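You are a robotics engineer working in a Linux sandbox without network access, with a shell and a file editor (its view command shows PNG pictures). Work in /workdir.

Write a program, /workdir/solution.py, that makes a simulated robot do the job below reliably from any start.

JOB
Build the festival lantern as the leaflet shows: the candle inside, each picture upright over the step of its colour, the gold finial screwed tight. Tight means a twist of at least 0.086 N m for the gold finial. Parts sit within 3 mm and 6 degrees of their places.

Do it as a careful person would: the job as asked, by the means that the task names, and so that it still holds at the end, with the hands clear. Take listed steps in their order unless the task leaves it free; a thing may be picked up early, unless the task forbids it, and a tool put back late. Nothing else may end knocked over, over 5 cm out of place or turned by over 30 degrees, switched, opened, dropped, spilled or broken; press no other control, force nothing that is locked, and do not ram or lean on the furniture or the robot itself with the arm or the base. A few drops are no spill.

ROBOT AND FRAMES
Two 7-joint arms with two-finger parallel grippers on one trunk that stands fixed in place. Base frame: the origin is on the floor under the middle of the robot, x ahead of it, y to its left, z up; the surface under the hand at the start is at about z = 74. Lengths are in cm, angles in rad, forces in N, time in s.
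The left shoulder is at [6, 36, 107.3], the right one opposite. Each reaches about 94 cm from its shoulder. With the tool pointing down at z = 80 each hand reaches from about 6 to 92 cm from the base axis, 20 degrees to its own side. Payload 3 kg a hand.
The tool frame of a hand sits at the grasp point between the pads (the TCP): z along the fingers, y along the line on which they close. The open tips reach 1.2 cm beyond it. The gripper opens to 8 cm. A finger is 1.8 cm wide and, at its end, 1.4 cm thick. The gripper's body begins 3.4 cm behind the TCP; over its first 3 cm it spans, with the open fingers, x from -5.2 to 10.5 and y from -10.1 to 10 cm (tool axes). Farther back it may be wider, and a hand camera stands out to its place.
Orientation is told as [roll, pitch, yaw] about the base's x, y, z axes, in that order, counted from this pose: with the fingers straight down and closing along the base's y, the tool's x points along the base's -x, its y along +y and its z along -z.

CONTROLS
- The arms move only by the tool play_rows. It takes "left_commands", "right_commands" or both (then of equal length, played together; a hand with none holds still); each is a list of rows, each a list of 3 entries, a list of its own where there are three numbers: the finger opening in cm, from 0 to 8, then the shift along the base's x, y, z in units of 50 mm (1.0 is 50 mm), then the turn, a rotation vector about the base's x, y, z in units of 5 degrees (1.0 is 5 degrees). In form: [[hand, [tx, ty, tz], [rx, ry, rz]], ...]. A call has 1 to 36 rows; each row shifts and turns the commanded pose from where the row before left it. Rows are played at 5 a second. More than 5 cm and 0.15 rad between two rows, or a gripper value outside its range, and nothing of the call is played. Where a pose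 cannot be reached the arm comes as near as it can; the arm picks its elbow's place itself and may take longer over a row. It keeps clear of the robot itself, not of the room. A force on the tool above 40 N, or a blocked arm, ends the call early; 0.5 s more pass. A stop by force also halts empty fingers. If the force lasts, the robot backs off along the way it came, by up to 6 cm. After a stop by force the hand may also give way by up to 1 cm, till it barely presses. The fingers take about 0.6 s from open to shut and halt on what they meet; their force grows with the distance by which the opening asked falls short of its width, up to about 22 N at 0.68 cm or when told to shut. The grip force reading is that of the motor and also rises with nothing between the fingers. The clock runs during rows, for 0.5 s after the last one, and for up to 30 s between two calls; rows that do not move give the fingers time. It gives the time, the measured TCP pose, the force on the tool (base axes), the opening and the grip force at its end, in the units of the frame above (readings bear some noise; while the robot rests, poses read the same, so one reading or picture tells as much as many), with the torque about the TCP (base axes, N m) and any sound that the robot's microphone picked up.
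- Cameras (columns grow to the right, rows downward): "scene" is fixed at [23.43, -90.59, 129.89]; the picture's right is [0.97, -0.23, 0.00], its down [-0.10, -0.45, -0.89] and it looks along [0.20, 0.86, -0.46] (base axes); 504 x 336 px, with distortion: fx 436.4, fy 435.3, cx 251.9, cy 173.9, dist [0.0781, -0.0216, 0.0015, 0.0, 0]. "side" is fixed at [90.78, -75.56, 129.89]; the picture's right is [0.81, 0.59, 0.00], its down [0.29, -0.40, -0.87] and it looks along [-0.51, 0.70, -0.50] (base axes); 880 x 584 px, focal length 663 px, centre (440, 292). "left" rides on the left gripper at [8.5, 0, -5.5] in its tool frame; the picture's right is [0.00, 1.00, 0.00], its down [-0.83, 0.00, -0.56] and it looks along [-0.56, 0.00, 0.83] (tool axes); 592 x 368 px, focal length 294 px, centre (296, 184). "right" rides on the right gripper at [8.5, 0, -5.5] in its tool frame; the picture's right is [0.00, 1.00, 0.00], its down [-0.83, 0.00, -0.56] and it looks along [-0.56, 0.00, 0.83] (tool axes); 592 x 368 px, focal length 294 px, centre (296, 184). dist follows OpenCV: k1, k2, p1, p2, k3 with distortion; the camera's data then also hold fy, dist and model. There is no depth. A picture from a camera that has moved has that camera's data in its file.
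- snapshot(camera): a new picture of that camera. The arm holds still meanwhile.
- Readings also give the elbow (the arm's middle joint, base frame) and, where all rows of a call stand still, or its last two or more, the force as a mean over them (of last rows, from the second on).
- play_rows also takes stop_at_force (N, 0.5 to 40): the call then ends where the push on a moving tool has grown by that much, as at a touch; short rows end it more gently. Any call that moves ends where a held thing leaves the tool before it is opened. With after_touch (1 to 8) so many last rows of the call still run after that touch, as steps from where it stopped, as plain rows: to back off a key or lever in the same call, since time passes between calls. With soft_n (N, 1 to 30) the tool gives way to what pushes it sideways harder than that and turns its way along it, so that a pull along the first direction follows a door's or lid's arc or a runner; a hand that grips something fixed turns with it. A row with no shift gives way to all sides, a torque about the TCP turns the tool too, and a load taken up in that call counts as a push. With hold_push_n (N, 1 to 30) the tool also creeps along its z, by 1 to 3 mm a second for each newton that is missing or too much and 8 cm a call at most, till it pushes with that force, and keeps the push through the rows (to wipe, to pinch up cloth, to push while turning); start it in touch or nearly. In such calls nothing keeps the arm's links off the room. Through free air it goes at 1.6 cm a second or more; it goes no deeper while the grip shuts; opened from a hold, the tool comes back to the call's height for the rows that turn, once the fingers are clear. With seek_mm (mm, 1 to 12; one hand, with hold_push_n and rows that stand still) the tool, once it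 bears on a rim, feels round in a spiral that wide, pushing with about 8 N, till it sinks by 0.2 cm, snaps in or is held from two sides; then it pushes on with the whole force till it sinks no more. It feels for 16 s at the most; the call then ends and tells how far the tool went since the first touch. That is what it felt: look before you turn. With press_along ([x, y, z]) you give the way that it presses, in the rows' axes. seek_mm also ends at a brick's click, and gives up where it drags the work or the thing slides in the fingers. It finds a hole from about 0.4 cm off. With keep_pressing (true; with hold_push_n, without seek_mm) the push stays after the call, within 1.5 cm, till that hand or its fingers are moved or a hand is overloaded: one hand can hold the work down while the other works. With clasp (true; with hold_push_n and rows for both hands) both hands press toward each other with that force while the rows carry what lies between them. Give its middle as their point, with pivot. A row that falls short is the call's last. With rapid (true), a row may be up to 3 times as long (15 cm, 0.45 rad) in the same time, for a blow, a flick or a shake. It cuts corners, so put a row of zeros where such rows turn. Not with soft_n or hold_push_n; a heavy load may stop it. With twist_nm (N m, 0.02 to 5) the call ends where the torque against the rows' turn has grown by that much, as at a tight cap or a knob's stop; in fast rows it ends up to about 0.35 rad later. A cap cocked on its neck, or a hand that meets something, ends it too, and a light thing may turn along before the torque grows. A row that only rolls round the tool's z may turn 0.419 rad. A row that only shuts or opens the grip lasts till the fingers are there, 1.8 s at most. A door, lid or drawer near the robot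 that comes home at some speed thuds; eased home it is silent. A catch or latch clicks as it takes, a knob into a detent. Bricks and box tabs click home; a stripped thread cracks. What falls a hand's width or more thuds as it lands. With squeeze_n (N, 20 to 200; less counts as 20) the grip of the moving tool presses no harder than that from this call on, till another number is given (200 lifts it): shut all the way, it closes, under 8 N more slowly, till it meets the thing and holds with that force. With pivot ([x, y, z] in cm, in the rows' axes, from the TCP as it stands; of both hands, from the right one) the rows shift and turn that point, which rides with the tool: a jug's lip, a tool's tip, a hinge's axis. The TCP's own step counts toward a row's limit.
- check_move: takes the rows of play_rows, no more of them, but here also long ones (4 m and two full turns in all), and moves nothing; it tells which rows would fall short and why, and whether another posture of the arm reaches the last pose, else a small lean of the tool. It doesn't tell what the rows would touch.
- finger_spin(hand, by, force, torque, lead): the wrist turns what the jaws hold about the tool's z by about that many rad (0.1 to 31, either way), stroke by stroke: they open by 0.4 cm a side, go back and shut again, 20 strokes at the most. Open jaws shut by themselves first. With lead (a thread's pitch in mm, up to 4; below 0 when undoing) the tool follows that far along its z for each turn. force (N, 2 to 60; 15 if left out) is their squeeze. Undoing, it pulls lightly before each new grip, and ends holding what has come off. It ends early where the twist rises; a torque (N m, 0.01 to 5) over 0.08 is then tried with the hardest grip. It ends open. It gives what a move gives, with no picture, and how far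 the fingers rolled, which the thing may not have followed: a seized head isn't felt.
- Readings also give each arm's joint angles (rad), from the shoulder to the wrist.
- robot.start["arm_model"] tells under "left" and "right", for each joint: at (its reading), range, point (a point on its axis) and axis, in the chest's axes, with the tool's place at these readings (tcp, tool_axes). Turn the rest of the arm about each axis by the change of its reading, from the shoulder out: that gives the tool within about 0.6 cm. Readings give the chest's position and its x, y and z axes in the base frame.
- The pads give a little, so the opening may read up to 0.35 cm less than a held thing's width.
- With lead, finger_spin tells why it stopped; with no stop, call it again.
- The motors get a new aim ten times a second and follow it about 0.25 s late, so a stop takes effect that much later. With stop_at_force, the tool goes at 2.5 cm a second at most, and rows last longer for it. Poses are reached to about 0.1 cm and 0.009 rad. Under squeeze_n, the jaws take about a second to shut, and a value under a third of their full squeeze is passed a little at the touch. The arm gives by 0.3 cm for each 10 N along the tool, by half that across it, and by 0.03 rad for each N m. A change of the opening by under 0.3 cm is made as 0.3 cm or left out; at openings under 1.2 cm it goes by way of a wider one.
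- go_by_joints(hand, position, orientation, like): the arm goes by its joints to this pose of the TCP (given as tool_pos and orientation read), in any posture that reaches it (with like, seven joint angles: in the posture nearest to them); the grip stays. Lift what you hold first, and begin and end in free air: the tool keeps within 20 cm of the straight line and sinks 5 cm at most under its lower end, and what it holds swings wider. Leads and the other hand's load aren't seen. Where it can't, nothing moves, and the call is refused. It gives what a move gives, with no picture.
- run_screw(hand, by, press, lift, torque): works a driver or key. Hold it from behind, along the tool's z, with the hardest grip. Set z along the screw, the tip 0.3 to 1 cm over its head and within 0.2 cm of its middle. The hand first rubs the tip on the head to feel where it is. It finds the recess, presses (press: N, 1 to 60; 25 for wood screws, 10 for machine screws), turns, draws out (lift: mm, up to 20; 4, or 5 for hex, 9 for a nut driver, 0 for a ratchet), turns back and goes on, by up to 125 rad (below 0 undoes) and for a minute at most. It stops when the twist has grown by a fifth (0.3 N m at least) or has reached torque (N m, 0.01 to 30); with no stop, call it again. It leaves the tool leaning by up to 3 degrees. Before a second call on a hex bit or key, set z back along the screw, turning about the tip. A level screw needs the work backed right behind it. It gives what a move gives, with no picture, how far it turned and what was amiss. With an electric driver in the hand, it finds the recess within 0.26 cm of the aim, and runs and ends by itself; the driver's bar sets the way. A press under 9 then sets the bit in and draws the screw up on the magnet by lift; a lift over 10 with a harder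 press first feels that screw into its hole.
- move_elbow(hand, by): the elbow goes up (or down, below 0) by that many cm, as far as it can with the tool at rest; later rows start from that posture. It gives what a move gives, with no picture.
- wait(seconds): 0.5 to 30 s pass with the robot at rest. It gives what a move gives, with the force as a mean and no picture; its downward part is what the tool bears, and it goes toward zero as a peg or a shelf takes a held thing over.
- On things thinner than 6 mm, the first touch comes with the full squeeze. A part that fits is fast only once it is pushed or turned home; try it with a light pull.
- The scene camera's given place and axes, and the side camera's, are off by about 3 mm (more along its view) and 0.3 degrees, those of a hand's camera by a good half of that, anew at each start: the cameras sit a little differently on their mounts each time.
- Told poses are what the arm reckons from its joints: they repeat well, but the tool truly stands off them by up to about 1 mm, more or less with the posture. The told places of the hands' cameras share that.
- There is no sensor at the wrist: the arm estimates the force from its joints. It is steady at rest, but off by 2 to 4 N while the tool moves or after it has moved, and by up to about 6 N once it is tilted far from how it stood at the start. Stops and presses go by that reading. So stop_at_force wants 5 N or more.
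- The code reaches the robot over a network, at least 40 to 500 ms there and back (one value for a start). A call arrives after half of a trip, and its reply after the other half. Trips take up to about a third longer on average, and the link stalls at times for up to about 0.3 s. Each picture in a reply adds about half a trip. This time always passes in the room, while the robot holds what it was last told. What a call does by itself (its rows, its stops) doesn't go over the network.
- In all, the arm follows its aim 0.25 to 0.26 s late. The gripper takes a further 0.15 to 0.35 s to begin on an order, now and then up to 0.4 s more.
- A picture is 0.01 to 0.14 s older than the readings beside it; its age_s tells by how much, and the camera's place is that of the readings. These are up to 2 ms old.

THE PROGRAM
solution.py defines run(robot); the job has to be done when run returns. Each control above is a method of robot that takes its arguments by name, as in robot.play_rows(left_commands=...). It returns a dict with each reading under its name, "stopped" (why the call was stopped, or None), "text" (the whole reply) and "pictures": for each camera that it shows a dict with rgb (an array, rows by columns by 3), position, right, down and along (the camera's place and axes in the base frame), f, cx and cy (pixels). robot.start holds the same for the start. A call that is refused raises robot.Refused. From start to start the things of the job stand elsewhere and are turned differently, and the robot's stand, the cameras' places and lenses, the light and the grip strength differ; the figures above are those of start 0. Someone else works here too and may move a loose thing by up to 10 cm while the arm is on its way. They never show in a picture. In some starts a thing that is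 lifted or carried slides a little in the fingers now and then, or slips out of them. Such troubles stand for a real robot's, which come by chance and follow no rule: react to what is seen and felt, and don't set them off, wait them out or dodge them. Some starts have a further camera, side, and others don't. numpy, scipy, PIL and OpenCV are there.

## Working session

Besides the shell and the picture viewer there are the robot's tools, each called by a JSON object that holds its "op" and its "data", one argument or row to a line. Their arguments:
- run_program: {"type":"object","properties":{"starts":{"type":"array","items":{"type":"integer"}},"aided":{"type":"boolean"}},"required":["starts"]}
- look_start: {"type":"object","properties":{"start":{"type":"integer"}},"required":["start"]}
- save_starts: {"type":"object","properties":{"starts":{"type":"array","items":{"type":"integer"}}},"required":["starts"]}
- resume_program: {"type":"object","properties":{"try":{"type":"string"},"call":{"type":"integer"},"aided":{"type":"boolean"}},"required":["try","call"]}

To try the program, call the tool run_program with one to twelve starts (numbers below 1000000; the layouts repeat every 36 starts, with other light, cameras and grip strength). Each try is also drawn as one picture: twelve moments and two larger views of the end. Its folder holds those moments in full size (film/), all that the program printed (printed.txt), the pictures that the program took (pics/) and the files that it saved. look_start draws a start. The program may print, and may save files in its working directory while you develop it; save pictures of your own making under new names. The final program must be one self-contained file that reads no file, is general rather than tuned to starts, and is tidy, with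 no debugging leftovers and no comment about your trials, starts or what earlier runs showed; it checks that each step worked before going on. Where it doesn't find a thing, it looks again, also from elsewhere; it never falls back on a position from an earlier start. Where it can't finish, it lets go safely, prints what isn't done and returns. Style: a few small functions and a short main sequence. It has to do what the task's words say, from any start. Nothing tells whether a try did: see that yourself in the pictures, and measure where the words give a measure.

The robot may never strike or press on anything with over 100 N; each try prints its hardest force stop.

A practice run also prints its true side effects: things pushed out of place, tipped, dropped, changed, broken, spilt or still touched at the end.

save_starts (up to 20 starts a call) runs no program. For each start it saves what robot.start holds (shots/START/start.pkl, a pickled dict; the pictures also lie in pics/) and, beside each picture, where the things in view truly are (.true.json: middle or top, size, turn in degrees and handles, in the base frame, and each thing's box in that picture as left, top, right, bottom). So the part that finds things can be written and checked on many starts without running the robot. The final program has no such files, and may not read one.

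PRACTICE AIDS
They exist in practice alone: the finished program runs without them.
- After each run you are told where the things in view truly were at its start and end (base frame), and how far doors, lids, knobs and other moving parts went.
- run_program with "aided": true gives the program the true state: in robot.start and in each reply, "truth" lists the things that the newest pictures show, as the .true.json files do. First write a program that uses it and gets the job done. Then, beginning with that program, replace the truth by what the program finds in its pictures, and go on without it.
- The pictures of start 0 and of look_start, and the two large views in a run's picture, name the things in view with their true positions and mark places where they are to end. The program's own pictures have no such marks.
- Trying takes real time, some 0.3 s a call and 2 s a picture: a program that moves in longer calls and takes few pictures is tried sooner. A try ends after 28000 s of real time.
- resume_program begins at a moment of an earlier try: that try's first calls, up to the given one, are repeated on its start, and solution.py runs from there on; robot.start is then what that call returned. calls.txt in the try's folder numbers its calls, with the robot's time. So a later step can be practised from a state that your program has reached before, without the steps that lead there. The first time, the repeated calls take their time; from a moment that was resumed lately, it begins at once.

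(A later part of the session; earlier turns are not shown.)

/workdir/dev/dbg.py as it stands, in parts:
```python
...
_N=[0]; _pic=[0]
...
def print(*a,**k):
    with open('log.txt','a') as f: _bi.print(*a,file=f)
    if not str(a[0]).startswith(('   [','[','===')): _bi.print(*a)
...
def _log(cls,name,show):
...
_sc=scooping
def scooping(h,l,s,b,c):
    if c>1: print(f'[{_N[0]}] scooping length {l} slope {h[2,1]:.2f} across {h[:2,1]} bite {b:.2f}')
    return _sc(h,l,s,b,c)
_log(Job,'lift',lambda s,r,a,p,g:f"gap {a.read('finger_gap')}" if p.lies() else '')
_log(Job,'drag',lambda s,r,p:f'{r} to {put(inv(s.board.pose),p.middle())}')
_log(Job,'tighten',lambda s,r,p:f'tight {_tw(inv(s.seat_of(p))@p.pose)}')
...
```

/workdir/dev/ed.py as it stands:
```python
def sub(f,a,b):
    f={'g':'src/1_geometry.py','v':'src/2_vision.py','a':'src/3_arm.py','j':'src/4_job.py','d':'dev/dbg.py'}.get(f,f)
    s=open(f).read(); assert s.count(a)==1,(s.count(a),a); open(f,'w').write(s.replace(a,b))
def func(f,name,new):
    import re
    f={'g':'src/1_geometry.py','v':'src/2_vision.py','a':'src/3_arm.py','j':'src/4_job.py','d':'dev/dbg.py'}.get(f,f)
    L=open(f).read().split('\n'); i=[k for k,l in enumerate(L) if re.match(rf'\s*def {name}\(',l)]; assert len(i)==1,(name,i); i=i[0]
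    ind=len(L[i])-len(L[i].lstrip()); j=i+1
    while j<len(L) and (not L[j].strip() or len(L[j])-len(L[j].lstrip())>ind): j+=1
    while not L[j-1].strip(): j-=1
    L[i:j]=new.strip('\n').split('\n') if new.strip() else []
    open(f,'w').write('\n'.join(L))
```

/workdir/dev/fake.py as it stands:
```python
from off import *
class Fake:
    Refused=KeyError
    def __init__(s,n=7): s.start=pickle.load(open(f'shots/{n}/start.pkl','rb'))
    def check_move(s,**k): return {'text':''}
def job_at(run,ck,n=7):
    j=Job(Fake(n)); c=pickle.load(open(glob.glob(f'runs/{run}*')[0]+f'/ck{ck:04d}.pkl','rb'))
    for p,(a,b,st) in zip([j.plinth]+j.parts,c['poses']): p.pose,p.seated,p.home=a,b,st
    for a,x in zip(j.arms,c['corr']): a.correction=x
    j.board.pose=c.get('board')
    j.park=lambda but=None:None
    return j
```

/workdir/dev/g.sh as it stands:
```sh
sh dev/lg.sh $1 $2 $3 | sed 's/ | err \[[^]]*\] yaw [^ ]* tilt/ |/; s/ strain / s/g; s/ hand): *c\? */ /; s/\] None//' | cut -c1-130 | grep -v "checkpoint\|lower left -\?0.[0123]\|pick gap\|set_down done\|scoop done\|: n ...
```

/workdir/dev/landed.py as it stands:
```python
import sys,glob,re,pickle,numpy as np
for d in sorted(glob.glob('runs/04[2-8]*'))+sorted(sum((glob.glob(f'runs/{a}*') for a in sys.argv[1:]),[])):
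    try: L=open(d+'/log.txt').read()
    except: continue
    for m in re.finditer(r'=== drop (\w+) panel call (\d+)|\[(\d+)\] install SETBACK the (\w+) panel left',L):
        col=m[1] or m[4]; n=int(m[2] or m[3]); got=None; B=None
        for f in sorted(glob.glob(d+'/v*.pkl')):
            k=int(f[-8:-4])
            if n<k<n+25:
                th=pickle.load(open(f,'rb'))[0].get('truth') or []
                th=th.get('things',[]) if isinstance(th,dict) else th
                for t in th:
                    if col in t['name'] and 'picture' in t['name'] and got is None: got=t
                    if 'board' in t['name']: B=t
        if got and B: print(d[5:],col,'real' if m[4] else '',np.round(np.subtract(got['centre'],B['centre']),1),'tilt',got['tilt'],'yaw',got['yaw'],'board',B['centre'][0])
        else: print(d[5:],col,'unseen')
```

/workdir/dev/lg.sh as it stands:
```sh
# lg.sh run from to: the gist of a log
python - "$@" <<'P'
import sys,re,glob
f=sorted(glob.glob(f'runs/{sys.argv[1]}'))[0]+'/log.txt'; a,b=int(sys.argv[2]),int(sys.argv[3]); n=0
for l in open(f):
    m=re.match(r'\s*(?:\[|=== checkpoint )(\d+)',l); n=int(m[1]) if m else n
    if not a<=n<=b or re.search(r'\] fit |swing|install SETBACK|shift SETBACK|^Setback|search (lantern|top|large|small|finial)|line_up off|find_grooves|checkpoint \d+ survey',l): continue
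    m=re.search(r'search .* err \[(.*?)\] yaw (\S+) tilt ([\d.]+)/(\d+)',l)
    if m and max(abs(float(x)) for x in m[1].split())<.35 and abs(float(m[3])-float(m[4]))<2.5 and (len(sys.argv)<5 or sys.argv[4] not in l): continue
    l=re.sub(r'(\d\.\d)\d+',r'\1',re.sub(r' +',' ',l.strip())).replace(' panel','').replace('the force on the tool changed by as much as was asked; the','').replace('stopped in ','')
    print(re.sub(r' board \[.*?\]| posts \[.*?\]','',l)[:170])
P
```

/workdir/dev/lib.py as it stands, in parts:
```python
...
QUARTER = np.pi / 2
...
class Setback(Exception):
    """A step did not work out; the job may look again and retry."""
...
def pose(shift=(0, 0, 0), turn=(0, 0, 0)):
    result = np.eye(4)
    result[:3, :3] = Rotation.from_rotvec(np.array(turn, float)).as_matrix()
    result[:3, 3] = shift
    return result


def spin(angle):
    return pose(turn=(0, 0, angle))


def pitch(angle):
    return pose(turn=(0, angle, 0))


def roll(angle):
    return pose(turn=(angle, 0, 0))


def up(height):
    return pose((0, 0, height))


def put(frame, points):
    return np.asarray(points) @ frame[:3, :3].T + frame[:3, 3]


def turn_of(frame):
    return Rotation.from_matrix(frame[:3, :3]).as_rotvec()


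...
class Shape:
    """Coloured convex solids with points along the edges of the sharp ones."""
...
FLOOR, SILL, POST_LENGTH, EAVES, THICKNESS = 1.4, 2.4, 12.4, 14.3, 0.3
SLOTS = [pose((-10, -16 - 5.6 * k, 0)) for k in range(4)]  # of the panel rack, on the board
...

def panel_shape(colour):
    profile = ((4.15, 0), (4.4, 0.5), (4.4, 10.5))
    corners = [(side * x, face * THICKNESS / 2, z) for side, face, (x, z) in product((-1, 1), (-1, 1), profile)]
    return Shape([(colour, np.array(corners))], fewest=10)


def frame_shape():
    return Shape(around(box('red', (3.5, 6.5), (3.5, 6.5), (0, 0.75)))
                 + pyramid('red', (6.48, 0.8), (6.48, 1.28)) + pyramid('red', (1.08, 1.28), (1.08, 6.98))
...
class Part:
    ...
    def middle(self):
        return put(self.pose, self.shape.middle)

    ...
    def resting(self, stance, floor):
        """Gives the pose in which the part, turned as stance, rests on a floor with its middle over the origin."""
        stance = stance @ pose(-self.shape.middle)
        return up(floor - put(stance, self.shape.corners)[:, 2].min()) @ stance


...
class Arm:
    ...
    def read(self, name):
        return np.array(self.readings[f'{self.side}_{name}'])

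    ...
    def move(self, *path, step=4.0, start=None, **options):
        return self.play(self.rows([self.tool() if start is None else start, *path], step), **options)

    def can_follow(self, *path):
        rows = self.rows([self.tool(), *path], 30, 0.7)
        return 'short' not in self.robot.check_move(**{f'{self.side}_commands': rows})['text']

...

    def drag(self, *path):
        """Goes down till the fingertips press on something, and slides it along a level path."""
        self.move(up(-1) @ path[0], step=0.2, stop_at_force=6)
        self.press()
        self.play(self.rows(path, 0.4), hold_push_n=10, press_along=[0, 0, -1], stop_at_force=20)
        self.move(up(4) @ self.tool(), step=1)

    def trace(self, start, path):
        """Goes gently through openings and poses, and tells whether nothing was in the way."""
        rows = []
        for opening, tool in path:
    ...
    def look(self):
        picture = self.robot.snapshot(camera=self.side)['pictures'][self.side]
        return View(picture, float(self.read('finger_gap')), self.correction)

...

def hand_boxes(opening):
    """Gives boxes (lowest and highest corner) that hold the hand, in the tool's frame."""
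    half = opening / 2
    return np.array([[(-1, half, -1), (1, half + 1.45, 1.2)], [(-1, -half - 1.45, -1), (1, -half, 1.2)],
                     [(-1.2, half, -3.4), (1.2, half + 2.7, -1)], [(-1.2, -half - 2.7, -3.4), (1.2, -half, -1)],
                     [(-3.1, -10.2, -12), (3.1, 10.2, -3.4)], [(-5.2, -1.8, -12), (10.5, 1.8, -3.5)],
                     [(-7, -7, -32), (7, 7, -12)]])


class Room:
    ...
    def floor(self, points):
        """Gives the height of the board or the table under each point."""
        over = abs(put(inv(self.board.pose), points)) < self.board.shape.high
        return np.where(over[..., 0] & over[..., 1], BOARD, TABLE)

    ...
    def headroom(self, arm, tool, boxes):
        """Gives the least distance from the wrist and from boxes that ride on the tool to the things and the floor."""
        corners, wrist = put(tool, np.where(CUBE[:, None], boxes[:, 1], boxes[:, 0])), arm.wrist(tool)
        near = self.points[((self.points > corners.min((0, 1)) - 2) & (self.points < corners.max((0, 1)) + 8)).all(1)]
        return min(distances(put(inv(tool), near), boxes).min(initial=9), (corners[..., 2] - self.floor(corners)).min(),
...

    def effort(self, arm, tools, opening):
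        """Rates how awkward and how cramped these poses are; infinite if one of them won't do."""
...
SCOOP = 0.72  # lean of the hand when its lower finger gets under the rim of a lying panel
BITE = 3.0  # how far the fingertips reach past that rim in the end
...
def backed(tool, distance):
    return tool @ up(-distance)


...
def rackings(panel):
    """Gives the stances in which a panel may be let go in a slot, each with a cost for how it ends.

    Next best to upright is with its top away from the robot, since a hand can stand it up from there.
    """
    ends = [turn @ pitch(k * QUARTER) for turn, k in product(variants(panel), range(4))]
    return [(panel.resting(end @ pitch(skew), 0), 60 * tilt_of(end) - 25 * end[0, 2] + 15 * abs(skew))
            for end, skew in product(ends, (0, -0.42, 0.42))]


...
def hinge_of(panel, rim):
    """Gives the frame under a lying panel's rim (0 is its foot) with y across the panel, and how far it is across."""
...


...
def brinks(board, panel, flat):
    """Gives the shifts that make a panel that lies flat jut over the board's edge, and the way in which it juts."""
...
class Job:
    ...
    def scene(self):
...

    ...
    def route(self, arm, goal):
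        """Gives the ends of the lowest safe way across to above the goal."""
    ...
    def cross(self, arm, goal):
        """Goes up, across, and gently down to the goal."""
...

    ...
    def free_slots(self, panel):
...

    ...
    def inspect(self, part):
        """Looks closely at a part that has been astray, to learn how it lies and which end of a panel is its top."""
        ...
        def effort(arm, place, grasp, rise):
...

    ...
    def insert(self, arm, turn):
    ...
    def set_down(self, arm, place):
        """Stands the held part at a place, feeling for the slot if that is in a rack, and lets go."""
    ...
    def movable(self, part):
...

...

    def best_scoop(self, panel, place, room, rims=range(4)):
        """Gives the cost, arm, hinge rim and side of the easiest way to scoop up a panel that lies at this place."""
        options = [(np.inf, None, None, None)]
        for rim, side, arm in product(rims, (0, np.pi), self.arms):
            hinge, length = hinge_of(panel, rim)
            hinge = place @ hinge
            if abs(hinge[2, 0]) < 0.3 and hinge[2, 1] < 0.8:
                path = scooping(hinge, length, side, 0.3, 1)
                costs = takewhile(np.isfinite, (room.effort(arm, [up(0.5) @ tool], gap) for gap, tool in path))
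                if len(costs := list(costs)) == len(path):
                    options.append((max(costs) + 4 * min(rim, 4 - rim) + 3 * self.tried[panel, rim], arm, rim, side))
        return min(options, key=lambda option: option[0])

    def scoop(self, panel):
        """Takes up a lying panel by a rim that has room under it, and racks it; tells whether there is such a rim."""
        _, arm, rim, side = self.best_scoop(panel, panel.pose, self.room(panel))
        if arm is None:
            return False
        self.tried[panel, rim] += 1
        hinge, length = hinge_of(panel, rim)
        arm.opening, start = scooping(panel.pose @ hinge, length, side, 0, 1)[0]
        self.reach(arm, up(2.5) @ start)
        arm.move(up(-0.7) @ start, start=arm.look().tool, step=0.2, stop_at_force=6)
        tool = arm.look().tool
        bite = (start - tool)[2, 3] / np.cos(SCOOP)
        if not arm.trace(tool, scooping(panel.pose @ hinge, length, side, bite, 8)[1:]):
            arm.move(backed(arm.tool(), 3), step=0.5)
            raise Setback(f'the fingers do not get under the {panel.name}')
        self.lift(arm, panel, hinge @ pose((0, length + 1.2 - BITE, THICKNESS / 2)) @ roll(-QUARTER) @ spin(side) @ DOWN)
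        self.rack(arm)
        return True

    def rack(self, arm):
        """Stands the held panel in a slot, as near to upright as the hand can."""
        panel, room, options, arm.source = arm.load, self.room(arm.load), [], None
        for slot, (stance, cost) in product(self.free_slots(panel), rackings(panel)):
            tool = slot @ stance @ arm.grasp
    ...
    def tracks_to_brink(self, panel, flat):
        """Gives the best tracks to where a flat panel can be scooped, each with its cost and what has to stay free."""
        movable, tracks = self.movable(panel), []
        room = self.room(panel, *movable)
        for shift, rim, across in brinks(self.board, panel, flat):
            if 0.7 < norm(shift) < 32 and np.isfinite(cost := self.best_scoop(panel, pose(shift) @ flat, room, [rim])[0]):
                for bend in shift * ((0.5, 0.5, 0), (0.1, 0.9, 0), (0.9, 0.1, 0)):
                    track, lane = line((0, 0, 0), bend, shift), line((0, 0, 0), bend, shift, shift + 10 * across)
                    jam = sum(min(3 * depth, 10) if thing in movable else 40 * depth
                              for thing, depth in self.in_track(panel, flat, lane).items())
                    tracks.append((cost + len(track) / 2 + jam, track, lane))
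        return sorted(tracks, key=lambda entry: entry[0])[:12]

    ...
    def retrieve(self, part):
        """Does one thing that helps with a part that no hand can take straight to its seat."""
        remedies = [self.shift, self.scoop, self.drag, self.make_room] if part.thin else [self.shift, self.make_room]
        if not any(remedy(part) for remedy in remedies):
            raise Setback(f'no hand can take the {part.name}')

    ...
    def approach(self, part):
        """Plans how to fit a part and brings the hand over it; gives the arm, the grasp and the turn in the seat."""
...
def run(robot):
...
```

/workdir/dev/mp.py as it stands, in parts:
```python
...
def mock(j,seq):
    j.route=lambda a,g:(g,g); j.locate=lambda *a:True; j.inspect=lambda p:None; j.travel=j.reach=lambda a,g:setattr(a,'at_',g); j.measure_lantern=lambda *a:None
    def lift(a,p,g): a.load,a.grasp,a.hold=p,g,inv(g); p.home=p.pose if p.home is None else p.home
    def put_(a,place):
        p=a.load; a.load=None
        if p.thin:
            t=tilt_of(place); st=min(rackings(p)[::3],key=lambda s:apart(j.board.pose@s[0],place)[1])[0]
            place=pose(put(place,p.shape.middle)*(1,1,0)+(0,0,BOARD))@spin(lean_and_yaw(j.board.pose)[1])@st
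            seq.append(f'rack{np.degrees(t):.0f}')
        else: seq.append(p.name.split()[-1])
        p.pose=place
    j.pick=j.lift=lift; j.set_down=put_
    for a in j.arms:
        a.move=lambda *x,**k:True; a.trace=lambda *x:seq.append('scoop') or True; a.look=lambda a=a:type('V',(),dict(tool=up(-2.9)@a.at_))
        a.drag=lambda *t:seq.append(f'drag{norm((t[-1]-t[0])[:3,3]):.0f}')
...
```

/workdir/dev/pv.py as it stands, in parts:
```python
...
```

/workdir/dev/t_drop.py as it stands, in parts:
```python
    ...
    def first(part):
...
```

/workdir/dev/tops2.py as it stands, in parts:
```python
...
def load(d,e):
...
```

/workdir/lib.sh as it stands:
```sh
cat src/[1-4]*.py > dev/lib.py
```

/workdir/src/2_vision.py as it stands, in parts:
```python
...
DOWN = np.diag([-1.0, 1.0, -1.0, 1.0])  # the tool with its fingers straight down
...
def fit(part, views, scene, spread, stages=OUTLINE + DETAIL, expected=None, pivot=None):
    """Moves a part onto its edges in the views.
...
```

```bash
cd /workdir && python dev/landed.py 052 | grep -c . ; python dev/landed.py 052 | grep real; sh dev/g.sh 052_start4 140 640 | cut -c1-120 | head -44; python - <<'E'
import subprocess,cv2,numpy as np
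ims=[]
for r,a in(('052_start2',('242','598')),('052_start4',('175','330')),('052_start8',('590','700'))):
    subprocess.run(['python','dev/pv.py',r,*a]); ims.append(cv2.imread('dev/a.png'))
cv2.imwrite('dev/a.png',cv2.resize(np.vstack(ims),None,fx=.85,fy=.85,interpolation=cv2.INTER_AREA))
E
```

```text
61
048_start2 orange real [ -5.2 -24.6   4. ] tilt 103 yaw 84.0 board 62.1
048_start29 purple real [ -7.  -32.7   4.3] tilt 90 yaw -89.0 board 41.2
052_start33 yellow real [ -9.6 -15.9   4.3] tilt 90 yaw 33.0 board 42.6
[147] plan purple: right take [ 38.3 -39. 83.8] lean 0 yaw 1 s2.1 give [54.1 -0.9 86.6] lean 0 yaw 1 s0.8
=== drop purple call 160 row 6 [ 41.5 -30.4 100.0]
[175] inspect purple at [ 21.7 -32.1 75.2] tilt 45 slope 83 | 44.8/134
[176] plan purple: left take [ 23.1 -31.4 80. ] lean 21 yaw 4 s14.6 give [51.8 -0.9 87.8] lean 24 yaw 1 s2.0
[201] plan orange: right take [ 38.3 -33.2 84. ] lean 0 yaw 1 s2.1 give [59.2 -5.8 86.7] lean 0 yaw 91 s0.0
=== drop orange call 214 row 4 [ 40.0 -31.2 100.0]
[228] inspect orange at [ 38.2 -30.1 80.6] tilt 37 slope 53 | 36.6/37
[228] drag False to [ -9.8 -24.6 5.4]
[228] make_room False
[242] inspect purple at [ 21.4 -29.6 74.2] tilt 90 slope 0 | 90.3/90
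[242] drag False to [-26.8 -23.9 -0.9]
[242] make_room False
[256] inspect purple at [ 21.4 -29.6 74.1] tilt 90 slope 0 | 90.2/90
[256] drag False to [-26.9 -23.4 -1.0]
[256] make_room False
[270] inspect orange at [ 38.2 -30.1 80.7] tilt 37 slope 53 | 37.2/37
[270] drag False to [ -9.8 -24.1 5.5]
[270] make_room False
[284] inspect orange at [ 38.2 -30.1 80.6] tilt 37 slope 53 | 37.0/37
[284] drag False to [ -9.8 -24.1 5.4]
[284] make_room False
[299] inspect purple at [ 21.4 -29.6 74.0] tilt 90 slope 0 | 90.1/90
[299] drag False to [-26.9 -23.5 -1.1]
[299] make_room False
=== gave up purple
[314] inspect orange at [ 38.2 -30.1 80.7] tilt 37 slope 53 | 37.3/37
[314] drag False to [ -9.8 -24.1 5.5]
[314] make_room False
=== gave up orange
[325] plan blue: right take [ 38.2 -26.8 83.9] lean 6 yaw 1 s1.0 give [ 54.2 -10.8 86.8] lean 0 yaw 1 s0.5
[333] STOP row 15 (right [([2.1, 0.7, 1.9], [38.3, -26.8, 84.5])
[335] STOP row 2 (right [([1.3, -0.7, 2.6], [38.3, -26.8, 84.4])
[337] STOP row 2 (right [([0.7, -2.2, 1.8], [38.3, -26.8, 84.3])
[339] STOP row 2 (right [([1.3, -2.1, 2.7], [38.3, -26.8, 84.3])
[354] plan blue: right take [ 38.3 -26.9 84. ] lean 7 yaw 0 s1.0 give [ 54.2 -10.9 86.8] lean 0 yaw 1 s0.5
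[361] STOP row 16 (right [([0.2, 0.5, 2.6], [38.4, -26.8, 84.4])
[363] STOP row 2 (right [([0.2, -0.3, 3.6], [38.4, -26.8, 84.4])
[365] STOP row 2 (right [([1.0, -1.5, 3.0], [38.4, -26.8, 84.3])
[367] STOP row 2 (right [([0.5, -3.5, 1.6], [38.3, -26.8, 84.3])
[381] plan yellow: right take [ 38.2 -22.1 83.8] lean 0 yaw 0 s0.7 give [49.2 -6. 86.7] lean 0 yaw 91 s0.0
=== drop yellow call 396 row 6 [ 39.7 -18.6 98.5]
[411] inspect yellow at [ 38.0 -14.3 75.4] tilt 89 slope 1 | 89.5/90
[414] STOP row 14 (right [([-0.7, 0.3, 0.1], [38.0, -14.3, 76.7])
[416] STOP row 16 (right the force on the tool passed its limit at 40 N (the readin [([0.9, 0.0, -1.5], [36.1, -9.8, 76.
```

View /workdir/dev/a.png

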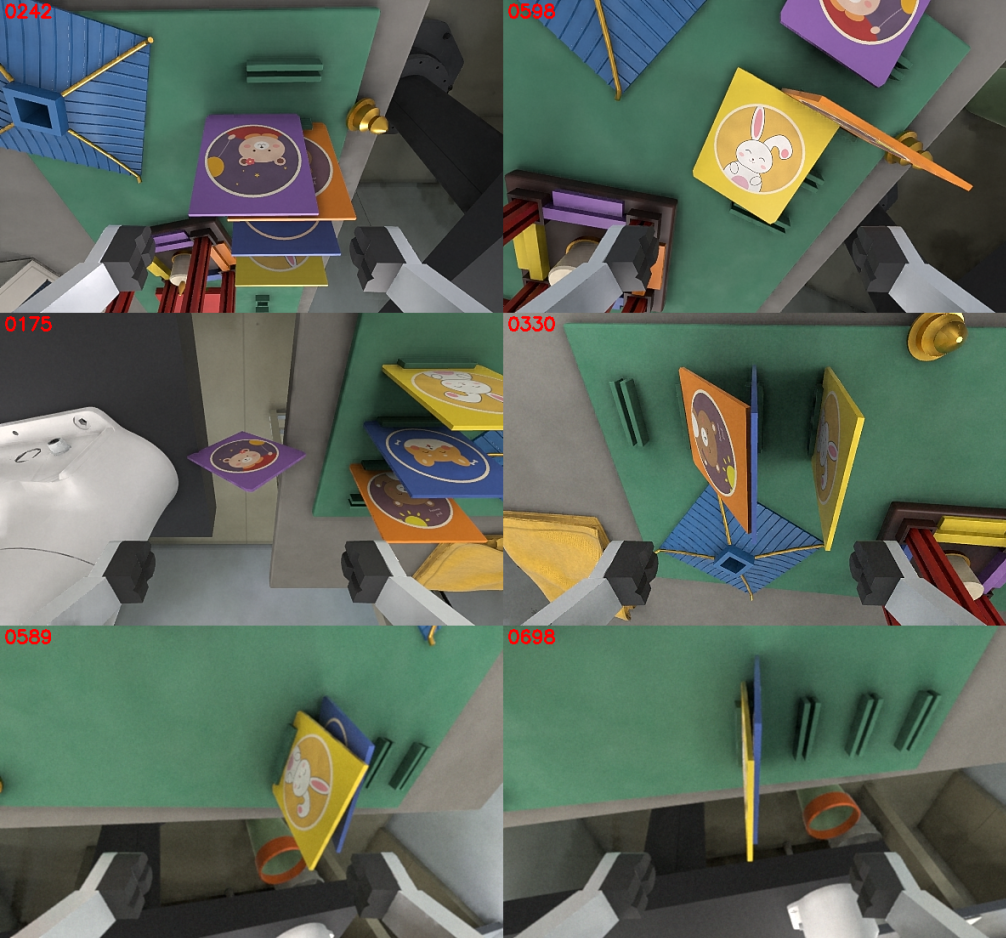

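```bash
cd /workdir && python - <<'E'
import glob,re,pickle,numpy as np
from collections import Counter
seen=set(); C=Counter(); S=set()
for d in sorted(glob.glob('runs/0*')):
    try: L=open(d+'/log.txt').read()
    except: L=''
    try: L+=open(d+'/printed.txt').read()
    except: pass
    st=int(d.split('start')[1]) if 'start' in d else -1
    if 'panel' in L and 'frame' in L: S.add(st)
    for m in re.finditer(r'(?:\[(\d+)\] [^\n]*?)?the ([a-z ]+?) (?:left the fingers|slipped)',L):
        if (st,m[2]) in seen: continue
        seen.add((st,m[2])); C[m[2].split()[-1]]+=1
        if 'panel' in m[2]:
            n=int(m[1] or 0); got=[]
            for f in sorted(glob.glob(d+'/v*.pkl')):
                if n<int(f[-8:-4])<n+25:
                    th=pickle.load(open(f,'rb'))[0].get('truth') or []
                    th=th.get('things',[]) if isinstance(th,dict) else th
                    got+=[t for t in th if m[2].split()[0]+' pic' in t['name']]
            ck=sorted(glob.glob(d+'/ck*.pkl')); B=pickle.load(open(ck[0],'rb')).get('board') if ck else None
            print(d[5:],m[2],n,[(np.round(np.subtract(t['centre'],B[:3,3] if B is not None else 0),1).tolist(),t['tilt']) for t in got[:1]],'after drop' if '=== drop' in L[:m.start()] else '')
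print(C,len(S))
E
```

```text
014_start7 orange panel 177 [([37.0, -23.9, 80.4], 0)] 
030_start3 yellow panel 246 [([31.6, -21.5, 80.4], 6)] 
033_start3 orange panel 180 [([28.6, -34.5, 81.7], 33)] 
033_start6 purple panel 235 [([45.3, -32.1, 75.8], 87)] 
048_start2 orange panel 387 [([-5.4, -24.7, 4.1], 103)] after drop
048_start29 purple panel 390 [([-7.0, -32.7, 4.5], 90)] after drop
052_start33 yellow panel 1546 [([-9.6, -15.8, 4.4], 90)] after drop
Counter({'post': 8, 'panel': 7, 'roof': 4, 'finial': 2, 'candle': 1, 'frame': 1}) 28
```

```bash
cd /workdir && sh dev/g.sh 052_start4 411 640 | cut -c1-125 | grep -v "STOP row [23] " | head -32; echo; sh dev/g.sh 052_start8 150 580 | cut -c1-115 | grep -v "STOP row [3-7] \|lower left 1[01]" | head -48
```

```text
[411] inspect yellow at [ 38.0 -14.3 75.4] tilt 89 slope 1 | 89.5/90
[414] STOP row 14 (right [([-0.7, 0.3, 0.1], [38.0, -14.3, 76.7])
[416] STOP row 16 (right the force on the tool passed its limit at 40 N (the readin [([0.9, 0.0, -1.5], [36.1, -9.8, 76.7])
[417] drag True to [-15.1 2.3 0.1 ]
[421] inspect yellow at [ 36.4 -10.1 75.4] tilt 90 slope 0 | 89.7/90
[424] STOP row 15 (right [([1.1, 1.4, -0.9], [37.1, -13.6, 76.7])
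[427] drag True to [-15.1 0.3 0.1 ]
[431] inspect yellow at [33.1 -5.7 75.4] tilt 90 slope 0 | 89.9/90
[437] STOP row 16 (left [([-0.2, -0.8, 0.7], [29.4, -6.6, 78.4])
[438] scooping length 8.8 slope 0.0 across [-0.9 -0.1] bite 0.5
[443] lift gap 0.3
[444] STOP row 12 (left [([-2.7, -0.8, 2.9], [35.6, -5.2, 80.8])
[444] lower left 6.8 f [-2.7 -0.8 2.9]
[457] plan blue: right take [ 38.3 -26.8 84.3] lean 10 yaw -0 s0.4 give [ 54.2 -10.9 87.1] lean 8 yaw 1 s0.6
[464] STOP row 15 (right [([2.4, 0.0, 0.9], [38.4, -26.7, 84.7])
[484] plan blue: right take [ 38.2 -26.8 83.8] lean 1 yaw 1 s1.3 give [ 54.2 -10.9 86.8] lean 0 yaw 1 s0.5
[489] plan blue: right take [ 38.3 -26.8 84.1] lean 9 yaw -0 s0.4 give [ 54.2 -10.9 87.1] lean 8 yaw 1 s0.6
[496] STOP row 15 (right [([0.9, -0.2, 3.0], [38.4, -26.8, 84.5])
=== gave up blue
[521] inspect yellow at [35.6 -5.1 75.3] tilt 90 slope 0 | 89.8/90
[525] STOP row 14 (left [([-1.1, -1.4, 1.4], [38.4, -4.6, 76.7])
[528] drag True to [-15.1 0.3 0.1 ]
[533] inspect yellow at [33.2 -5.5 75.4] tilt 90 slope 0 | 89.9/90
[538] STOP row 16 (left [([-0.1, -2.1, -0.1], [29.4, -6.2, 78.4])
[539] scooping length 8.8 slope 0.0 across [-0.9 -0.2] bite 0.5
[544] lift gap 0.3
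[545] STOP row 11 (left [([-1.7, -0.9, 0.5], [35.7, -5.0, 80.7])
[545] lower left 6.7 f [-1.7 -0.9 0.5]
[563] inspect yellow at [35.6 -5.0 75.5] tilt 90 slope 0 | 89.8/90
[566] STOP row 14 (right [([0.8, -1.1, 0.4], [39.0, -8.0, 76.7])
[569] drag True to [-15.1 0.3 0.1 ]
[573] inspect yellow at [33.2 -5.3 75.4] tilt 90 slope 0 | 90.0/90

=== drop purple call 152 row 3 [ 50.5 -35.4 98.6]
[167] inspect purple at [ 58.6 -41.2 75.1] tilt 91 slope 11 | 91.3/92
[170] STOP row 15 (right [([0.0, -1.9, 1.9], [55.6, -37.9, 76.7])
[173] drag True to [ 2.2 -35.1 0.1 ]
[177] inspect purple at [ 62.2 -38.6 75.4] tilt 89 slope 1 | 89.4/90
[180] STOP row 17 (right [([-0.9, -3.0, 1.0], [61.5, -42.2, 78.4])
[181] scooping length 8.8 slope 0.0 across [-0.2 -0.9] bite 0.3
[186] lift gap 0.3
[199] inspect purple at [ 53.3 -35.3 80.4] tilt 180 slope 90 | 179.8/180
[200] plan purple: right take [ 55.5 -35.4 83.8] lean 45 yaw -1 s4.0 give [ 48.3 -35.3 84.6] lean 21 yaw -1 s1.0
[213] lift gap 0.3
[215] cross right short 0.1 0.0 elbow -12.8 [ 13.9 -23. 136.1] at [ 48.5 -35.3 87.1] lean 21 yaw -1 s1.0
[219] lower left 1.3 f [-0.4 -1.3 1.3]
[222] lower left 1.3 f [ 0.3 -1. 1. ]
[232] inspect purple at [ 48.0 -35.3 79.6] tilt 90 slope 90 | 90.0/90
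[233] plan purple: right take [ 46.3 -35.3 82.4] lean 22 yaw -1 s1.5 give [ 52.4 -35.4 84.5] lean 43 yaw -1 s3.7
[245] lift gap 0.3
[252] lower left 1.3 f [ 1.6 -0.3 3.7]
[255] lower left 1.3 f [ 1.5 -0.7 1.1]
[259] STOP row 1 (right the force on the tool passed its limit at 40 N (the reading [([2.7, -1.8, 5.5], [52.6, -35.
[264] inspect purple at [ 52.5 -35.3 80.0] tilt 4 slope 86 | 4.0/180
[265] plan purple: right take [ 52.6 -35.1 83.4] lean 4 yaw -1 s0.1 give [67.8 -8.8 86.8] lean 0 yaw -19 s1.1
[332] plan orange: right take [ 50.8 -29.9 84. ] lean 0 yaw -1 s0.2 give [64.8 -2.4 87. ] lean 0 yaw 70 s0.0
=== drop orange call 345 row 4 [ 51.6 -27.2 100.3]
[359] inspect orange at [ 60.3 -33.2 77.3] tilt 89 slope 26 | 89.3/90
[363] STOP row 22 (right [([-1.7, 0.1, 1.1], [64.8, -33.1, 77.5])
[366] drag True to [ 3.0 -35.4 0.1 ]
[370] inspect orange at [ 63.5 -36.9 75.4] tilt 90 slope 0 | 90.3/90
[373] STOP row 17 (right [([-0.6, -1.3, 3.5], [66.5, -40.5, 78.4])
[374] scooping length 10.5 slope -0.0 across [ 0.6 -0.7] bite 0.3
[379] lift SETBACK the fingers missed the orange
[393] inspect purple at [ 52.4 -35.4 80.5] tilt 180 slope 90 | 180.0/180
[394] plan purple: right take [ 55.1 -35.6 84. ] lean 45 yaw -2 s3.9 give [ 48.6 -29.7 85.1] lean 21 yaw -1 s1.0
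[407] lift gap 0.3
[413] lower left 1.3 f [-0.5 0.2 2.5]
[416] lower left 1.3 f [-1. -0.2 0.5]
[426] inspect purple at [ 48.3 -29.9 79.6] tilt 90 slope 86 | 90.0/90
[427] plan purple: right take [ 52.7 -30.2 83.1] lean 23 yaw -0 s1.1 give [ 52.2 -29.8 87.1] lean 43 yaw 179 s8.2
[440] lift gap 0.3
[446] lower left 1.2 f [-0.1 -1.1 2.1]
[449] lower left 1.2 f [-1.4 0.8 2.9]
[452] lower left 1.2 f [1.3 0.3 1.7]
[455] lower left 1.2 f [ 0.5 -0.3 2.8]
[458] lower left 1.2 f [ 0.3 -0.9 3.6]
[467] inspect purple at [ 53.0 -30.3 80.5] tilt 6 slope 84 | 5.5/6
[468] plan purple: right take [ 53.1 -30.7 84.2] lean 9 yaw -1 s0.3 give [67.8 -8.8 87.1] lean 7 yaw -20 s1.2
=== installed purple
[498] inspect orange at [ 62.5 -35.4 75.4] tilt 89 slope 1 | 89.4/90
```

```bash
cd /workdir && grep "limit at\|=== drop\|lantern is not\|blocked\|cross .*short [1-9]" runs/052_start33/log.txt | sed 's/the force on the tool//; s/(the readings[^[]*//; s/  */ /g' | cut -c1-150 | head -24; n=$(grep -m1 "measure_lantern\|lantern is not" runs/052_start33/log.txt | head -1); sh dev/g.sh 052_start33 150 420 | cut -c1-120 | head -30
```

```text
=== drop purple panel call 142 row 6 [ 34.12 -34.35 102.07]
=== drop orange panel call 194 row 7 [ 36.51 -29.61 102.33]
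=== drop blue panel call 538 row 7 [ 41.6 -21.52 98.85]
=== drop yellow panel call 635 row 3 [ 32.33 -22.61 98.88]
[762] line_up SETBACK the lantern is not where it was
[762] install SETBACK the lantern is not where it was
Setback: the lantern is not where it was.
 [1357] STOP stopped in row 8 (left hand): passed its limit at 47 N [([-1.6, -0.7, 1.6], [32.63, 16.74, 76.44])] None
 [1368] STOP stopped in row 25 (left hand): passed its limit at 68 N (the reading [([-1.7, -0.8, -0.5], [33.33, 10.55, 76.45])] None
 [1378] STOP stopped in row 33 (left hand): passed its limit at 80 N (the reading [([-2.4, -0.1, 11.0], [32.45, 16.49, 76.45])] None
 [1379] STOP stopped in row 1 (left hand): passed its limit at 45 N [([-2.2, -0.9, 0.6], [32.42, 16.53, 76.45])] None
 [1388] STOP stopped in row 26 (left hand): passed its limit at 43 N (the reading [([-1.7, 0.7, 1.4], [33.21, 10.36, 76.51])] None
 [1399] STOP stopped in row 29 (left hand): passed its limit at 50 N (the reading [([-1.5, -1.0, -0.1], [33.4, 16.58, 76.45])] None
 [1409] STOP stopped in row 31 (left hand): passed its limit at 46 N (the reading [([-11.3, -2.2, 4.5], [33.36, 16.41, 76.45])] None
 [1449] STOP stopped in row 2 (right hand): passed its limit at 40 N (the reading [([-1.0, -0.7, 0.8], [40.79, -22.39, 76.74])] None
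 [1547] STOP stopped in row 21 (left hand): the arm was blocked (forearm on something outside); the com [([-2.0, -1.2, 1.5], [34.96, 10.73, 111.17])] 
[157] inspect purple at [ 42.6 -42.7 75.8] tilt 90 slope 8 | 90.4/90
[161] STOP row 16 (right [([-0.8, -0.3, 3.6], [41.4, -46.2, 78.5])
[162] scooping length 8.8 slope -0.1 across [-0.3 -0.9 ] bite 0.0
[167] lift SETBACK the fingers missed the purple
[179] plan orange: right take [ 32.1 -34.1 84.7] lean 15 yaw -1 s3.3 give [53.5 -7.4 87.6] lean 15 yaw 90 s0.4
=== drop orange call 194 row 7 [ 36.5 -29.6 102.3]
[208] inspect orange at [ 43.8 -34.3 76.2] tilt 85 slope 7 | 85.0/85
[209] plan large roof: right take [ 52.2 -37.1 78.4] lean 0 yaw 24 s0.0 give [32.7 -4.9 78.3] lean 0 yaw 0 s1.5
[226] STOP row 14 (right [([-4.5, 1.0, 3.0], [32.8, -4.9, 78.3])
[228] clear_lane to [23.0 4.6 0. ]
[228] drag True to [ 1.6 -27.2 1.0]
[232] inspect SETBACK the orange is not where it was
[266] inspect purple at [ 41.0 -42.9 75.4] tilt 90 slope 0 | 89.9/90
[270] STOP row 17 (right [([-1.9, 0.6, 4.2], [40.3, -46.6, 78.5])
[271] scooping length 8.8 slope 0.0 across [-0.1 -0.9] bite 0.4
[276] lift SETBACK the fingers missed the purple
[311] inspect purple at [ 41.3 -40.7 75.4] tilt 90 slope 1 | 90.0/90
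[314] STOP row 16 (right [([-1.2, -0.6, 3.7], [40.7, -44.3, 78.5])
[315] scooping length 8.8 slope 0.0 across [-0.1 -0.9] bite 0.3
[320] lift SETBACK the fingers missed the purple
[354] confirm SETBACK the orange does not sit in its place
[388] confirm SETBACK the orange does not sit in its place
```

```bash
cd /workdir && cp -r src src_052 && python - <<'E'
import sys; sys.path.insert(0,'dev')
from ed import *
func('g','panel_shape','''
def panel_shape(colour):
    profile = ((4.15, 0), (4.4, 0.5), (4.4, 10.5))
    corners = [(side * x, face * THICKNESS / 2, z) for side, face, (x, z) in product((-1, 1), (-1, 1), profile)]
    shape = Shape([(colour, np.array(corners))], fewest=10)
    shape.wire = np.vstack([shape.wire, np.mgrid[-3.3:3.3:7j, :1, 1.2:9.3:8j].reshape(3, -1).T])
    return shape
''')
func('a','hand_boxes','''
def hand_boxes(opening):
    """Gives boxes (lowest and highest corner) that hold the hand, in the tool's frame; a narrow gap counts as solid."""
    half, inner = opening / 2, opening / 2 * (opening > 2.5)
    return np.array([[(-1, inner, -1), (1, half + 1.45, 1.2)], [(-1, -half - 1.45, -1), (1, -inner, 1.2)],
                     [(-1.2, inner, -3.4), (1.2, half + 2.7, -1)], [(-1.2, -half - 2.7, -3.4), (1.2, -inner, -1)],
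                     [(-3.1, -10.2, -12), (3.1, 10.2, -3.4)], [(-5.2, -1.8, -12), (10.5, 1.8, -3.5)],
                     [(-7, -7, -32), (7, 7, -12)]])
''')
func('a','drag','''
    def drag(self, *path):
        """Presses the fingertips on something and slides it along a level path, feeling for it anew now and then."""
        for k in range(0, len(path) - 1, 3):
            self.move(up(-0.6) @ path[k], step=0.2, stop_at_force=6)
            sunk = up((self.tool() - path[k])[2, 3] - 0.35)
            if not self.move(*(sunk @ tool for tool in path[k:k + 4]), step=0.3, stop_at_force=22):
                break
        self.move(up(4) @ self.tool(), step=1)
''')
sub('j',"return [(panel.resting(end @ pitch(skew), 0), 60","return [(panel.resting(end @ pitch(skew), 0.5), 60")
func('j','scooping','''
def scooping(hinge, length, side, room, count):
    """Gives the openings and tool poses that take up a lying panel, count of them for each stage, if any.

    The lower finger gets under the rim across from the hinge and raises it, always pushing a little,
    till the panel is as steep as the fingers. These then slide on over it and close in.
    """
    (x, y, z), rim = hinge[:3, 1], put(hinge, (0, length, 0))
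    level, slope = pose(hinge[:3, 3]) @ spin(np.arctan2(-x, y)), np.arcsin(z)
    bite = min((rim[2] - room.floor(rim) - 1.17 * np.sin(SCOOP)) / np.cos(SCOOP), 0.8)
    if bite < 0.35 or abs(hinge[2, 0]) > 0.3 or slope > 0.9:
        return []
    steep = max(QUARTER - SCOOP + 0.1, slope + 0.3)
    stages = [(-1, slope, bite, 8), (0.4, slope, bite, 8), (1.5, slope + 0.3, bite, 8),
              (1.8, steep, bite, 4), (1.8, steep, BITE, 3), (1.8, steep, BITE, 1.3)]
    steps, path = [np.linspace(a, b, count + 1)[1:] for a, b in pairwise(stages)], []
    for push, rise, reach, gap in np.vstack([stages[0], *steps]):
        rim = level @ pose((0, -push, 0)) @ roll(rise) @ pose((0, length, 0)) @ roll(-rise)
        path.append((gap, rim @ roll(-SCOOP) @ pose((0, -gap / 2, 1.2 - reach)) @ spin(side) @ DOWN))
    return path


def scooped(panel, rim, side):
    """Gives the grasp that scooping about a rim ends in."""
    hinge, length = hinge_of(panel, rim)
    return hinge @ pose((0, length + 1.2 - BITE, THICKNESS / 2)) @ roll(-QUARTER) @ spin(side) @ DOWN


def ploughing(straight, leaning, heading):
    """Gives the ends of a stroke astride of a straight panel that slides a leaning one along it, if they touch."""
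    normal = straight.pose[:3, 1] * np.sign(straight.pose[:3, 1] @ (leaning.middle() - straight.middle()))
    along = np.cross(normal, (0, 0, 1))
    plane = pose(straight.middle(), turn_of(np.column_stack([along, normal, np.cross(along, normal)])))
    way = np.sign(along @ heading)
    own, other = (put(inv(plane), put(part.pose, part.shape.wire)) * (way, 1, 1) for part in (straight, leaning))
    depth = max(own[:, 2].max(), other[:, 2].max()) - 2.8
    near = other[(other[:, 1] < 1.6) & (other[:, 2] > depth - 1) & (abs(other[:, 0]) < 6), 0]
    if abs(normal[2]) > 0.15 or not len(near):
        return []
    ends = min(own[:, 0].min(), other[:, 0].min()) - 2, max(near.min(), own[:, 0].min()) + 2.3
    return [plane @ pose((way * x, THICKNESS - 1, depth)) for x in ends]
''')
func('j','best_scoop','''
    def separate(self, panel):
        """Slides one of two panels that lean together along the other, so that it juts; tells whether there are such."""
        pairs = [sorted((panel, other), key=lambda part: abs(part.pose[2, 1]) + norm((part.pose - part.home)[:, 3]) if part.home is not None else 0)
                 for other in self.scene() if other.thin and not other.seated and other is not panel]
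        for pair in pairs:
            room, stroke = self.room(*pair), ploughing(*pair, self.board.pose[:3, 0])
            options = [(room.effort(arm, [end @ spin(side) @ DOWN for end in stroke], 2), arm, side)
                       for arm, side in product(self.arms, (0, np.pi)) if stroke]
            if options and np.isfinite((best := min(options, key=lambda option: option[0]))[0]):
                return self.plough(*best[1:], *pair)
        return False

    def plough(self, arm, side, straight, leaning):
        arm.opening = 2
        self.reach(arm, up(5) @ ploughing(straight, leaning, self.board.pose[:3, 0])[0] @ spin(side) @ DOWN)
        view = arm.look()
        fit(straight, [view], self.scene(), (0.1, 0.2, 0.1, 0.03, 0.003, 0.01))
        if stroke := [end @ spin(side) @ DOWN for end in ploughing(straight, leaning, self.board.pose[:3, 0])]:
            arm.move(*stroke, start=view.tool, step=0.3, stop_at_force=12)
            arm.move(backed(arm.tool(), 6), step=1)
            self.inspect(straight)
        return True

    def ways_into_rack(self, arm, panel, grasp):
        """Gives the goals at which an arm with this grasp can stand a panel in a slot, with their costs, best first."""
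        room, options = self.room(panel), []
        for slot, (stance, cost) in product(self.free_slots(panel), rackings(panel)):
            tool = slot @ stance @ grasp
            options.append((cost + room.effort(arm, [tool, backed(tool, 6), up(5) @ tool], 2.3), slot @ stance))
        return sorted((option for option in options if np.isfinite(option[0])), key=lambda option: option[0])

    def scoops(self, panel):
        """Gives the arms, hinge rims and sides with which a panel, once scooped up, can be racked, and their costs."""
        return [(cost / 12 + 3 * self.tried[panel, rim], arm, rim, side)
                for arm, rim, side in product(self.arms, range(4), (0, np.pi))
                for cost, _ in self.ways_into_rack(arm, panel, scooped(panel, rim, side))[:1]]

    @staticmethod
    def best_scoop(panel, place, room, scoops):
        """Gives the easiest of the scoops for a panel that lies at this place."""
        options = [(np.inf, None, None, None)]
        for cost, arm, rim, side in scoops:
            hinge, length = hinge_of(panel, rim)
            path = scooping(place @ hinge, length, side, room, 1)
            efforts = list(takewhile(np.isfinite, (room.effort(arm, [up(0.45) @ tool], gap) for gap, tool in path)))
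            if path and len(efforts) == len(path):
                options.append((cost + max(efforts), arm, rim, side))
        return min(options, key=lambda option: option[0])
''')
func('j','scoop','''
    def scoop(self, panel):
        """Takes up a lying panel by a rim that has room under it, and racks it; tells whether there is such a rim."""
        room = self.room(panel)
        _, arm, rim, side = self.best_scoop(panel, panel.pose, room, self.scoops(panel))
        if arm is None:
            return False
        self.tried[panel, rim] += 1
        hinge, length = hinge_of(panel, rim)
        path = scooping(panel.pose @ hinge, length, side, room, 8)
        arm.opening, start = path[0]
        self.reach(arm, up(2.5) @ start)
        if not arm.trace(arm.look().tool, path):
            arm.move(backed(arm.tool(), 3), step=0.5)
            raise Setback(f'the fingers do not get under the {panel.name}')
        self.lift(arm, panel, scooped(panel, rim, side))
        arm.source = None
        for _, goal in self.ways_into_rack(arm, panel, arm.grasp):
            if arm.can_follow(*self.route(arm, up(2.5) @ goal @ arm.grasp), goal @ arm.grasp):
                self.set_down(arm, goal)
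                return True
        raise Setback(f'no slot can take the {panel.name}')
''')
func('j','rack','')
sub('j',"""        movable, tracks = self.movable(panel), []
        room = self.room(panel, *movable)
        for shift, rim, across in brinks(self.board, panel, flat):
            if 0.7 < norm(shift) < 32 and np.isfinite(cost := self.best_scoop(panel, pose(shift) @ flat, room, [rim])[0]):
""","""        movable, scoops, tracks = self.movable(panel), self.scoops(panel), []
        room = self.room(panel, *movable)
        for shift, rim, across in brinks(self.board, panel, flat):
            cost = self.best_scoop(panel, pose(shift) @ flat, room, [way for way in scoops if way[2] == rim])[0]
            if 0.7 < norm(shift) < 32 and np.isfinite(cost):
""")
sub('j',"[self.shift, self.scoop, self.drag, self.make_room] if part.thin else [self.shift, self.make_room]","[self.shift, *(self.separate, self.scoop, self.drag) * part.thin, self.make_room]")
sub('j',"""        pairs = [sorted((panel, other), key=lambda part: abs(part.pose[2, 1]) + norm((part.pose - part.home)[:, 3]) if part.home is not None else 0)
                 for other in self.scene() if other.thin and not other.seated and other is not panel]
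        for pair in pairs:
""","""        slots = put(self.board.pose, [slot[:3, 3] for slot in SLOTS])
        for other in [other for other in self.scene() if other.thin and not other.seated and other is not panel]:
            pair = sorted((panel, other), key=lambda part: abs(put(inv(part.pose), slots + (0, 0, 0.7))[:, 1]).min())
""")
sub('d',"""def scooping(h,l,s,b,c):
    if c>1: print(f'[{_N[0]}] scooping length {l} slope {h[2,1]:.2f} across {h[:2,1]} bite {b:.2f}')
    return _sc(h,l,s,b,c)""","""def scooping(h,l,s,b,c):
    r=_sc(h,l,s,b,c)
    if c>1: print(f'[{_N[0]}] scooping length {l} slope {h[2,1]:.2f} across {h[:2,1]} z {r[0][1][2,3]*10:.1f}')
    return r
_log(Job,'plough',lambda s,r,a,sd,p,q:f'{q.name} along {p.name}')""")
sub('dev/mp.py',"dict(tool=up(-2.9)@a.at_)","dict(tool=a.at_)")
sub('dev/mp.py',"    j.pick=j.lift=lift;","""    def plough(a,s,p,q): q.pose=pose(j.board.pose[:3,0]*3.2)@q.pose; seq.append('plough '+q.name[:3]); return True
    j.plough=plough
    j.pick=j.lift=lift;""")
E
sh lib.sh; ls runs/052_start{2,4,8}/ck*.pkl | sed 's/runs.052_//; s/.pkl//' | tr '\n' ' ' | cut -c1-900
cat > dev/y.py <<'E'
from mp import *
for run,n,i,L in(('052_start2',169,5,2),('052_start2',242,5,2),('052_start2',242,6,2),('052_start4',228,6,4),('052_start4',228,7,4),('052_start8',589,7,8),('052_start8',698,8,8),('052_start2',598,8,2),('052_start4',411,8,4)):
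    ck=min(int(f[-8:-4]) for f in glob.glob(f'runs/{run}/ck*') if int(f[-8:-4])>n-8); j=job_at(run,ck,L); seq=[]; mock(j,seq); t0=time.time()
    try: j.approach(j.parts[i]); r='ok'
    except Setback as e: r='FAIL '+str(e)
    print(run,ck,i,r,seq,f'{time.time()-t0:.0f}s',flush=True)
E
echo; python dev/y.py
```

```text
start2/ck0014 start2/ck0040 start2/ck0070 start2/ck0091 start2/ck0114 start2/ck0140 start2/ck0154 start2/ck0165 start2/ck0191 start2/ck0213 start2/ck0238 start2/ck0264 start2/ck0292 start2/ck0316 start2/ck0341 start2/ck0370 start2/ck0384 start2/ck0394 start2/ck0408 start2/ck0418 start2/ck0428 start2/ck0442 start2/ck0452 start2/ck0462 start2/ck0472 start2/ck0482 start2/ck0505 start2/ck0515 start2/ck0525 start2/ck0539 start2/ck0549 start2/ck0559 start2/ck0573 start2/ck0583 start2/ck0594 start2/ck0616 start2/ck0626 start2/ck0636 start2/ck0658 start2/ck0668 start2/ck0678 start2/ck0692 start2/ck0702 start2/ck0712 start2/ck0733 start2/ck0743 start2/ck0753 start4/ck0014 start4/ck0044 start4/ck0070 start4/ck0095 start4/ck0122 start4/ck0145 start4/ck0160 start4/ck0170 start4/ck0200 start4/ck0214 start4/ck0224 start4/ck0238 start4/ck0252 start4/ck0266 start4/ck0280 start4/ck0295 start4/ck0310 star

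052_start2 165 5 FAIL no hand can take the purple panel [] 6s
052_start2 238 5 ok ['rack0'] 2s
052_start2 238 6 ok ['rack0'] 2s
052_start4 224 6 FAIL no hand can take the orange panel [] 7s
052_start4 224 7 FAIL no hand can take the blue panel [] 6s
052_start8 606 7 ok ['plough blu'] 6s
052_start8 717 8 ok ['plough blu'] 6s
052_start2 594 8 ok ['scoop', 'rack24'] 7s
052_start4 406 8 ok ['drag12', 'scoop', 'rack24'] 26s
```

```bash
cd /workdir && cat > dev/z.py <<'E'
from mp import *
for run,ck,i,k,L in(('052_start2',165,5,6,2),('052_start4',224,6,7,4),('052_start4',238,6,7,4)):
    j=job_at(run,ck,L); a,b=j.parts[i],j.parts[k]; slots = put(j.board.pose, [slot[:3, 3] for slot in SLOTS])
    for p in (a,b): print(p.name,p.middle(),p.pose[:3,1],p.pose[:3,2],abs(put(inv(p.pose), slots + (0, 0, 0.7))[:, 1]).min())
    s=ploughing(b,a,j.board.pose[:3,0]); print([x[:3,3] for x in s]); room=j.room(a,b)
    if s: print([(room.effort(arm,[e@spin(sd)@DOWN for e in s],2),room.headroom(arm,s[0]@spin(sd)@DOWN,hand_boxes(2))) for arm in j.arms for sd in(0,np.pi)])
E
python dev/z.py
```

```text
purple panel [ 54.78 -28.26  80.21] [ 0.05 -0.96  0.27] [-0.01  0.27  0.96] 1.8460829428609458
orange panel [ 52.49 -27.14  80.46] [ 0.01 -0.99  0.13] [-0.01  0.13  0.99] 0.10584914817134461
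[array([ 46.02, -26.16,  82.84]), array([ 52.61, -26.12,  82.84])]
[(inf, np.float64(0.0)), (inf, np.float64(0.0)), (inf, np.float64(0.0)), (inf, np.float64(0.0))]
orange panel [ 38.38 -30.42  80.14] [ 0.   -0.81  0.58] [-0.01  0.58  0.81] 0.5089718841295223
blue panel [ 38.3  -26.83  80.45] [-0.    1.   -0.01] [-0.    0.01  1.  ] 0.36275798197488385
[array([ 31.89, -26.12,  82.9 ]), array([ 36.24, -26.11,  82.9 ])]
[(inf, np.float64(0.5336542728889184)), (inf, np.float64(0.5336542728889184)), (inf, np.float64(0.5336542728889184)), (inf, np.float64(0.5336542728889184))]
orange panel [ 38.26 -30.16  80.63] [-0.  -0.8  0.6] [0.  0.6 0.8] 0.749965139538304
blue panel [ 38.22 -27.15  80.58] [-0.01  0.99 -0.1 ] [-0.01  0.1   0.99] 0.46565459065535464
[array([ 31.78, -26.25,  82.97]), array([ 36.14, -26.22,  82.97])]
[(inf, np.float64(0.21667007841633668)), (inf, np.float64(0.21667007841633668)), (inf, np.float64(0.21667007841633668)), (inf, np.float64(0.21667007841633668))]
```

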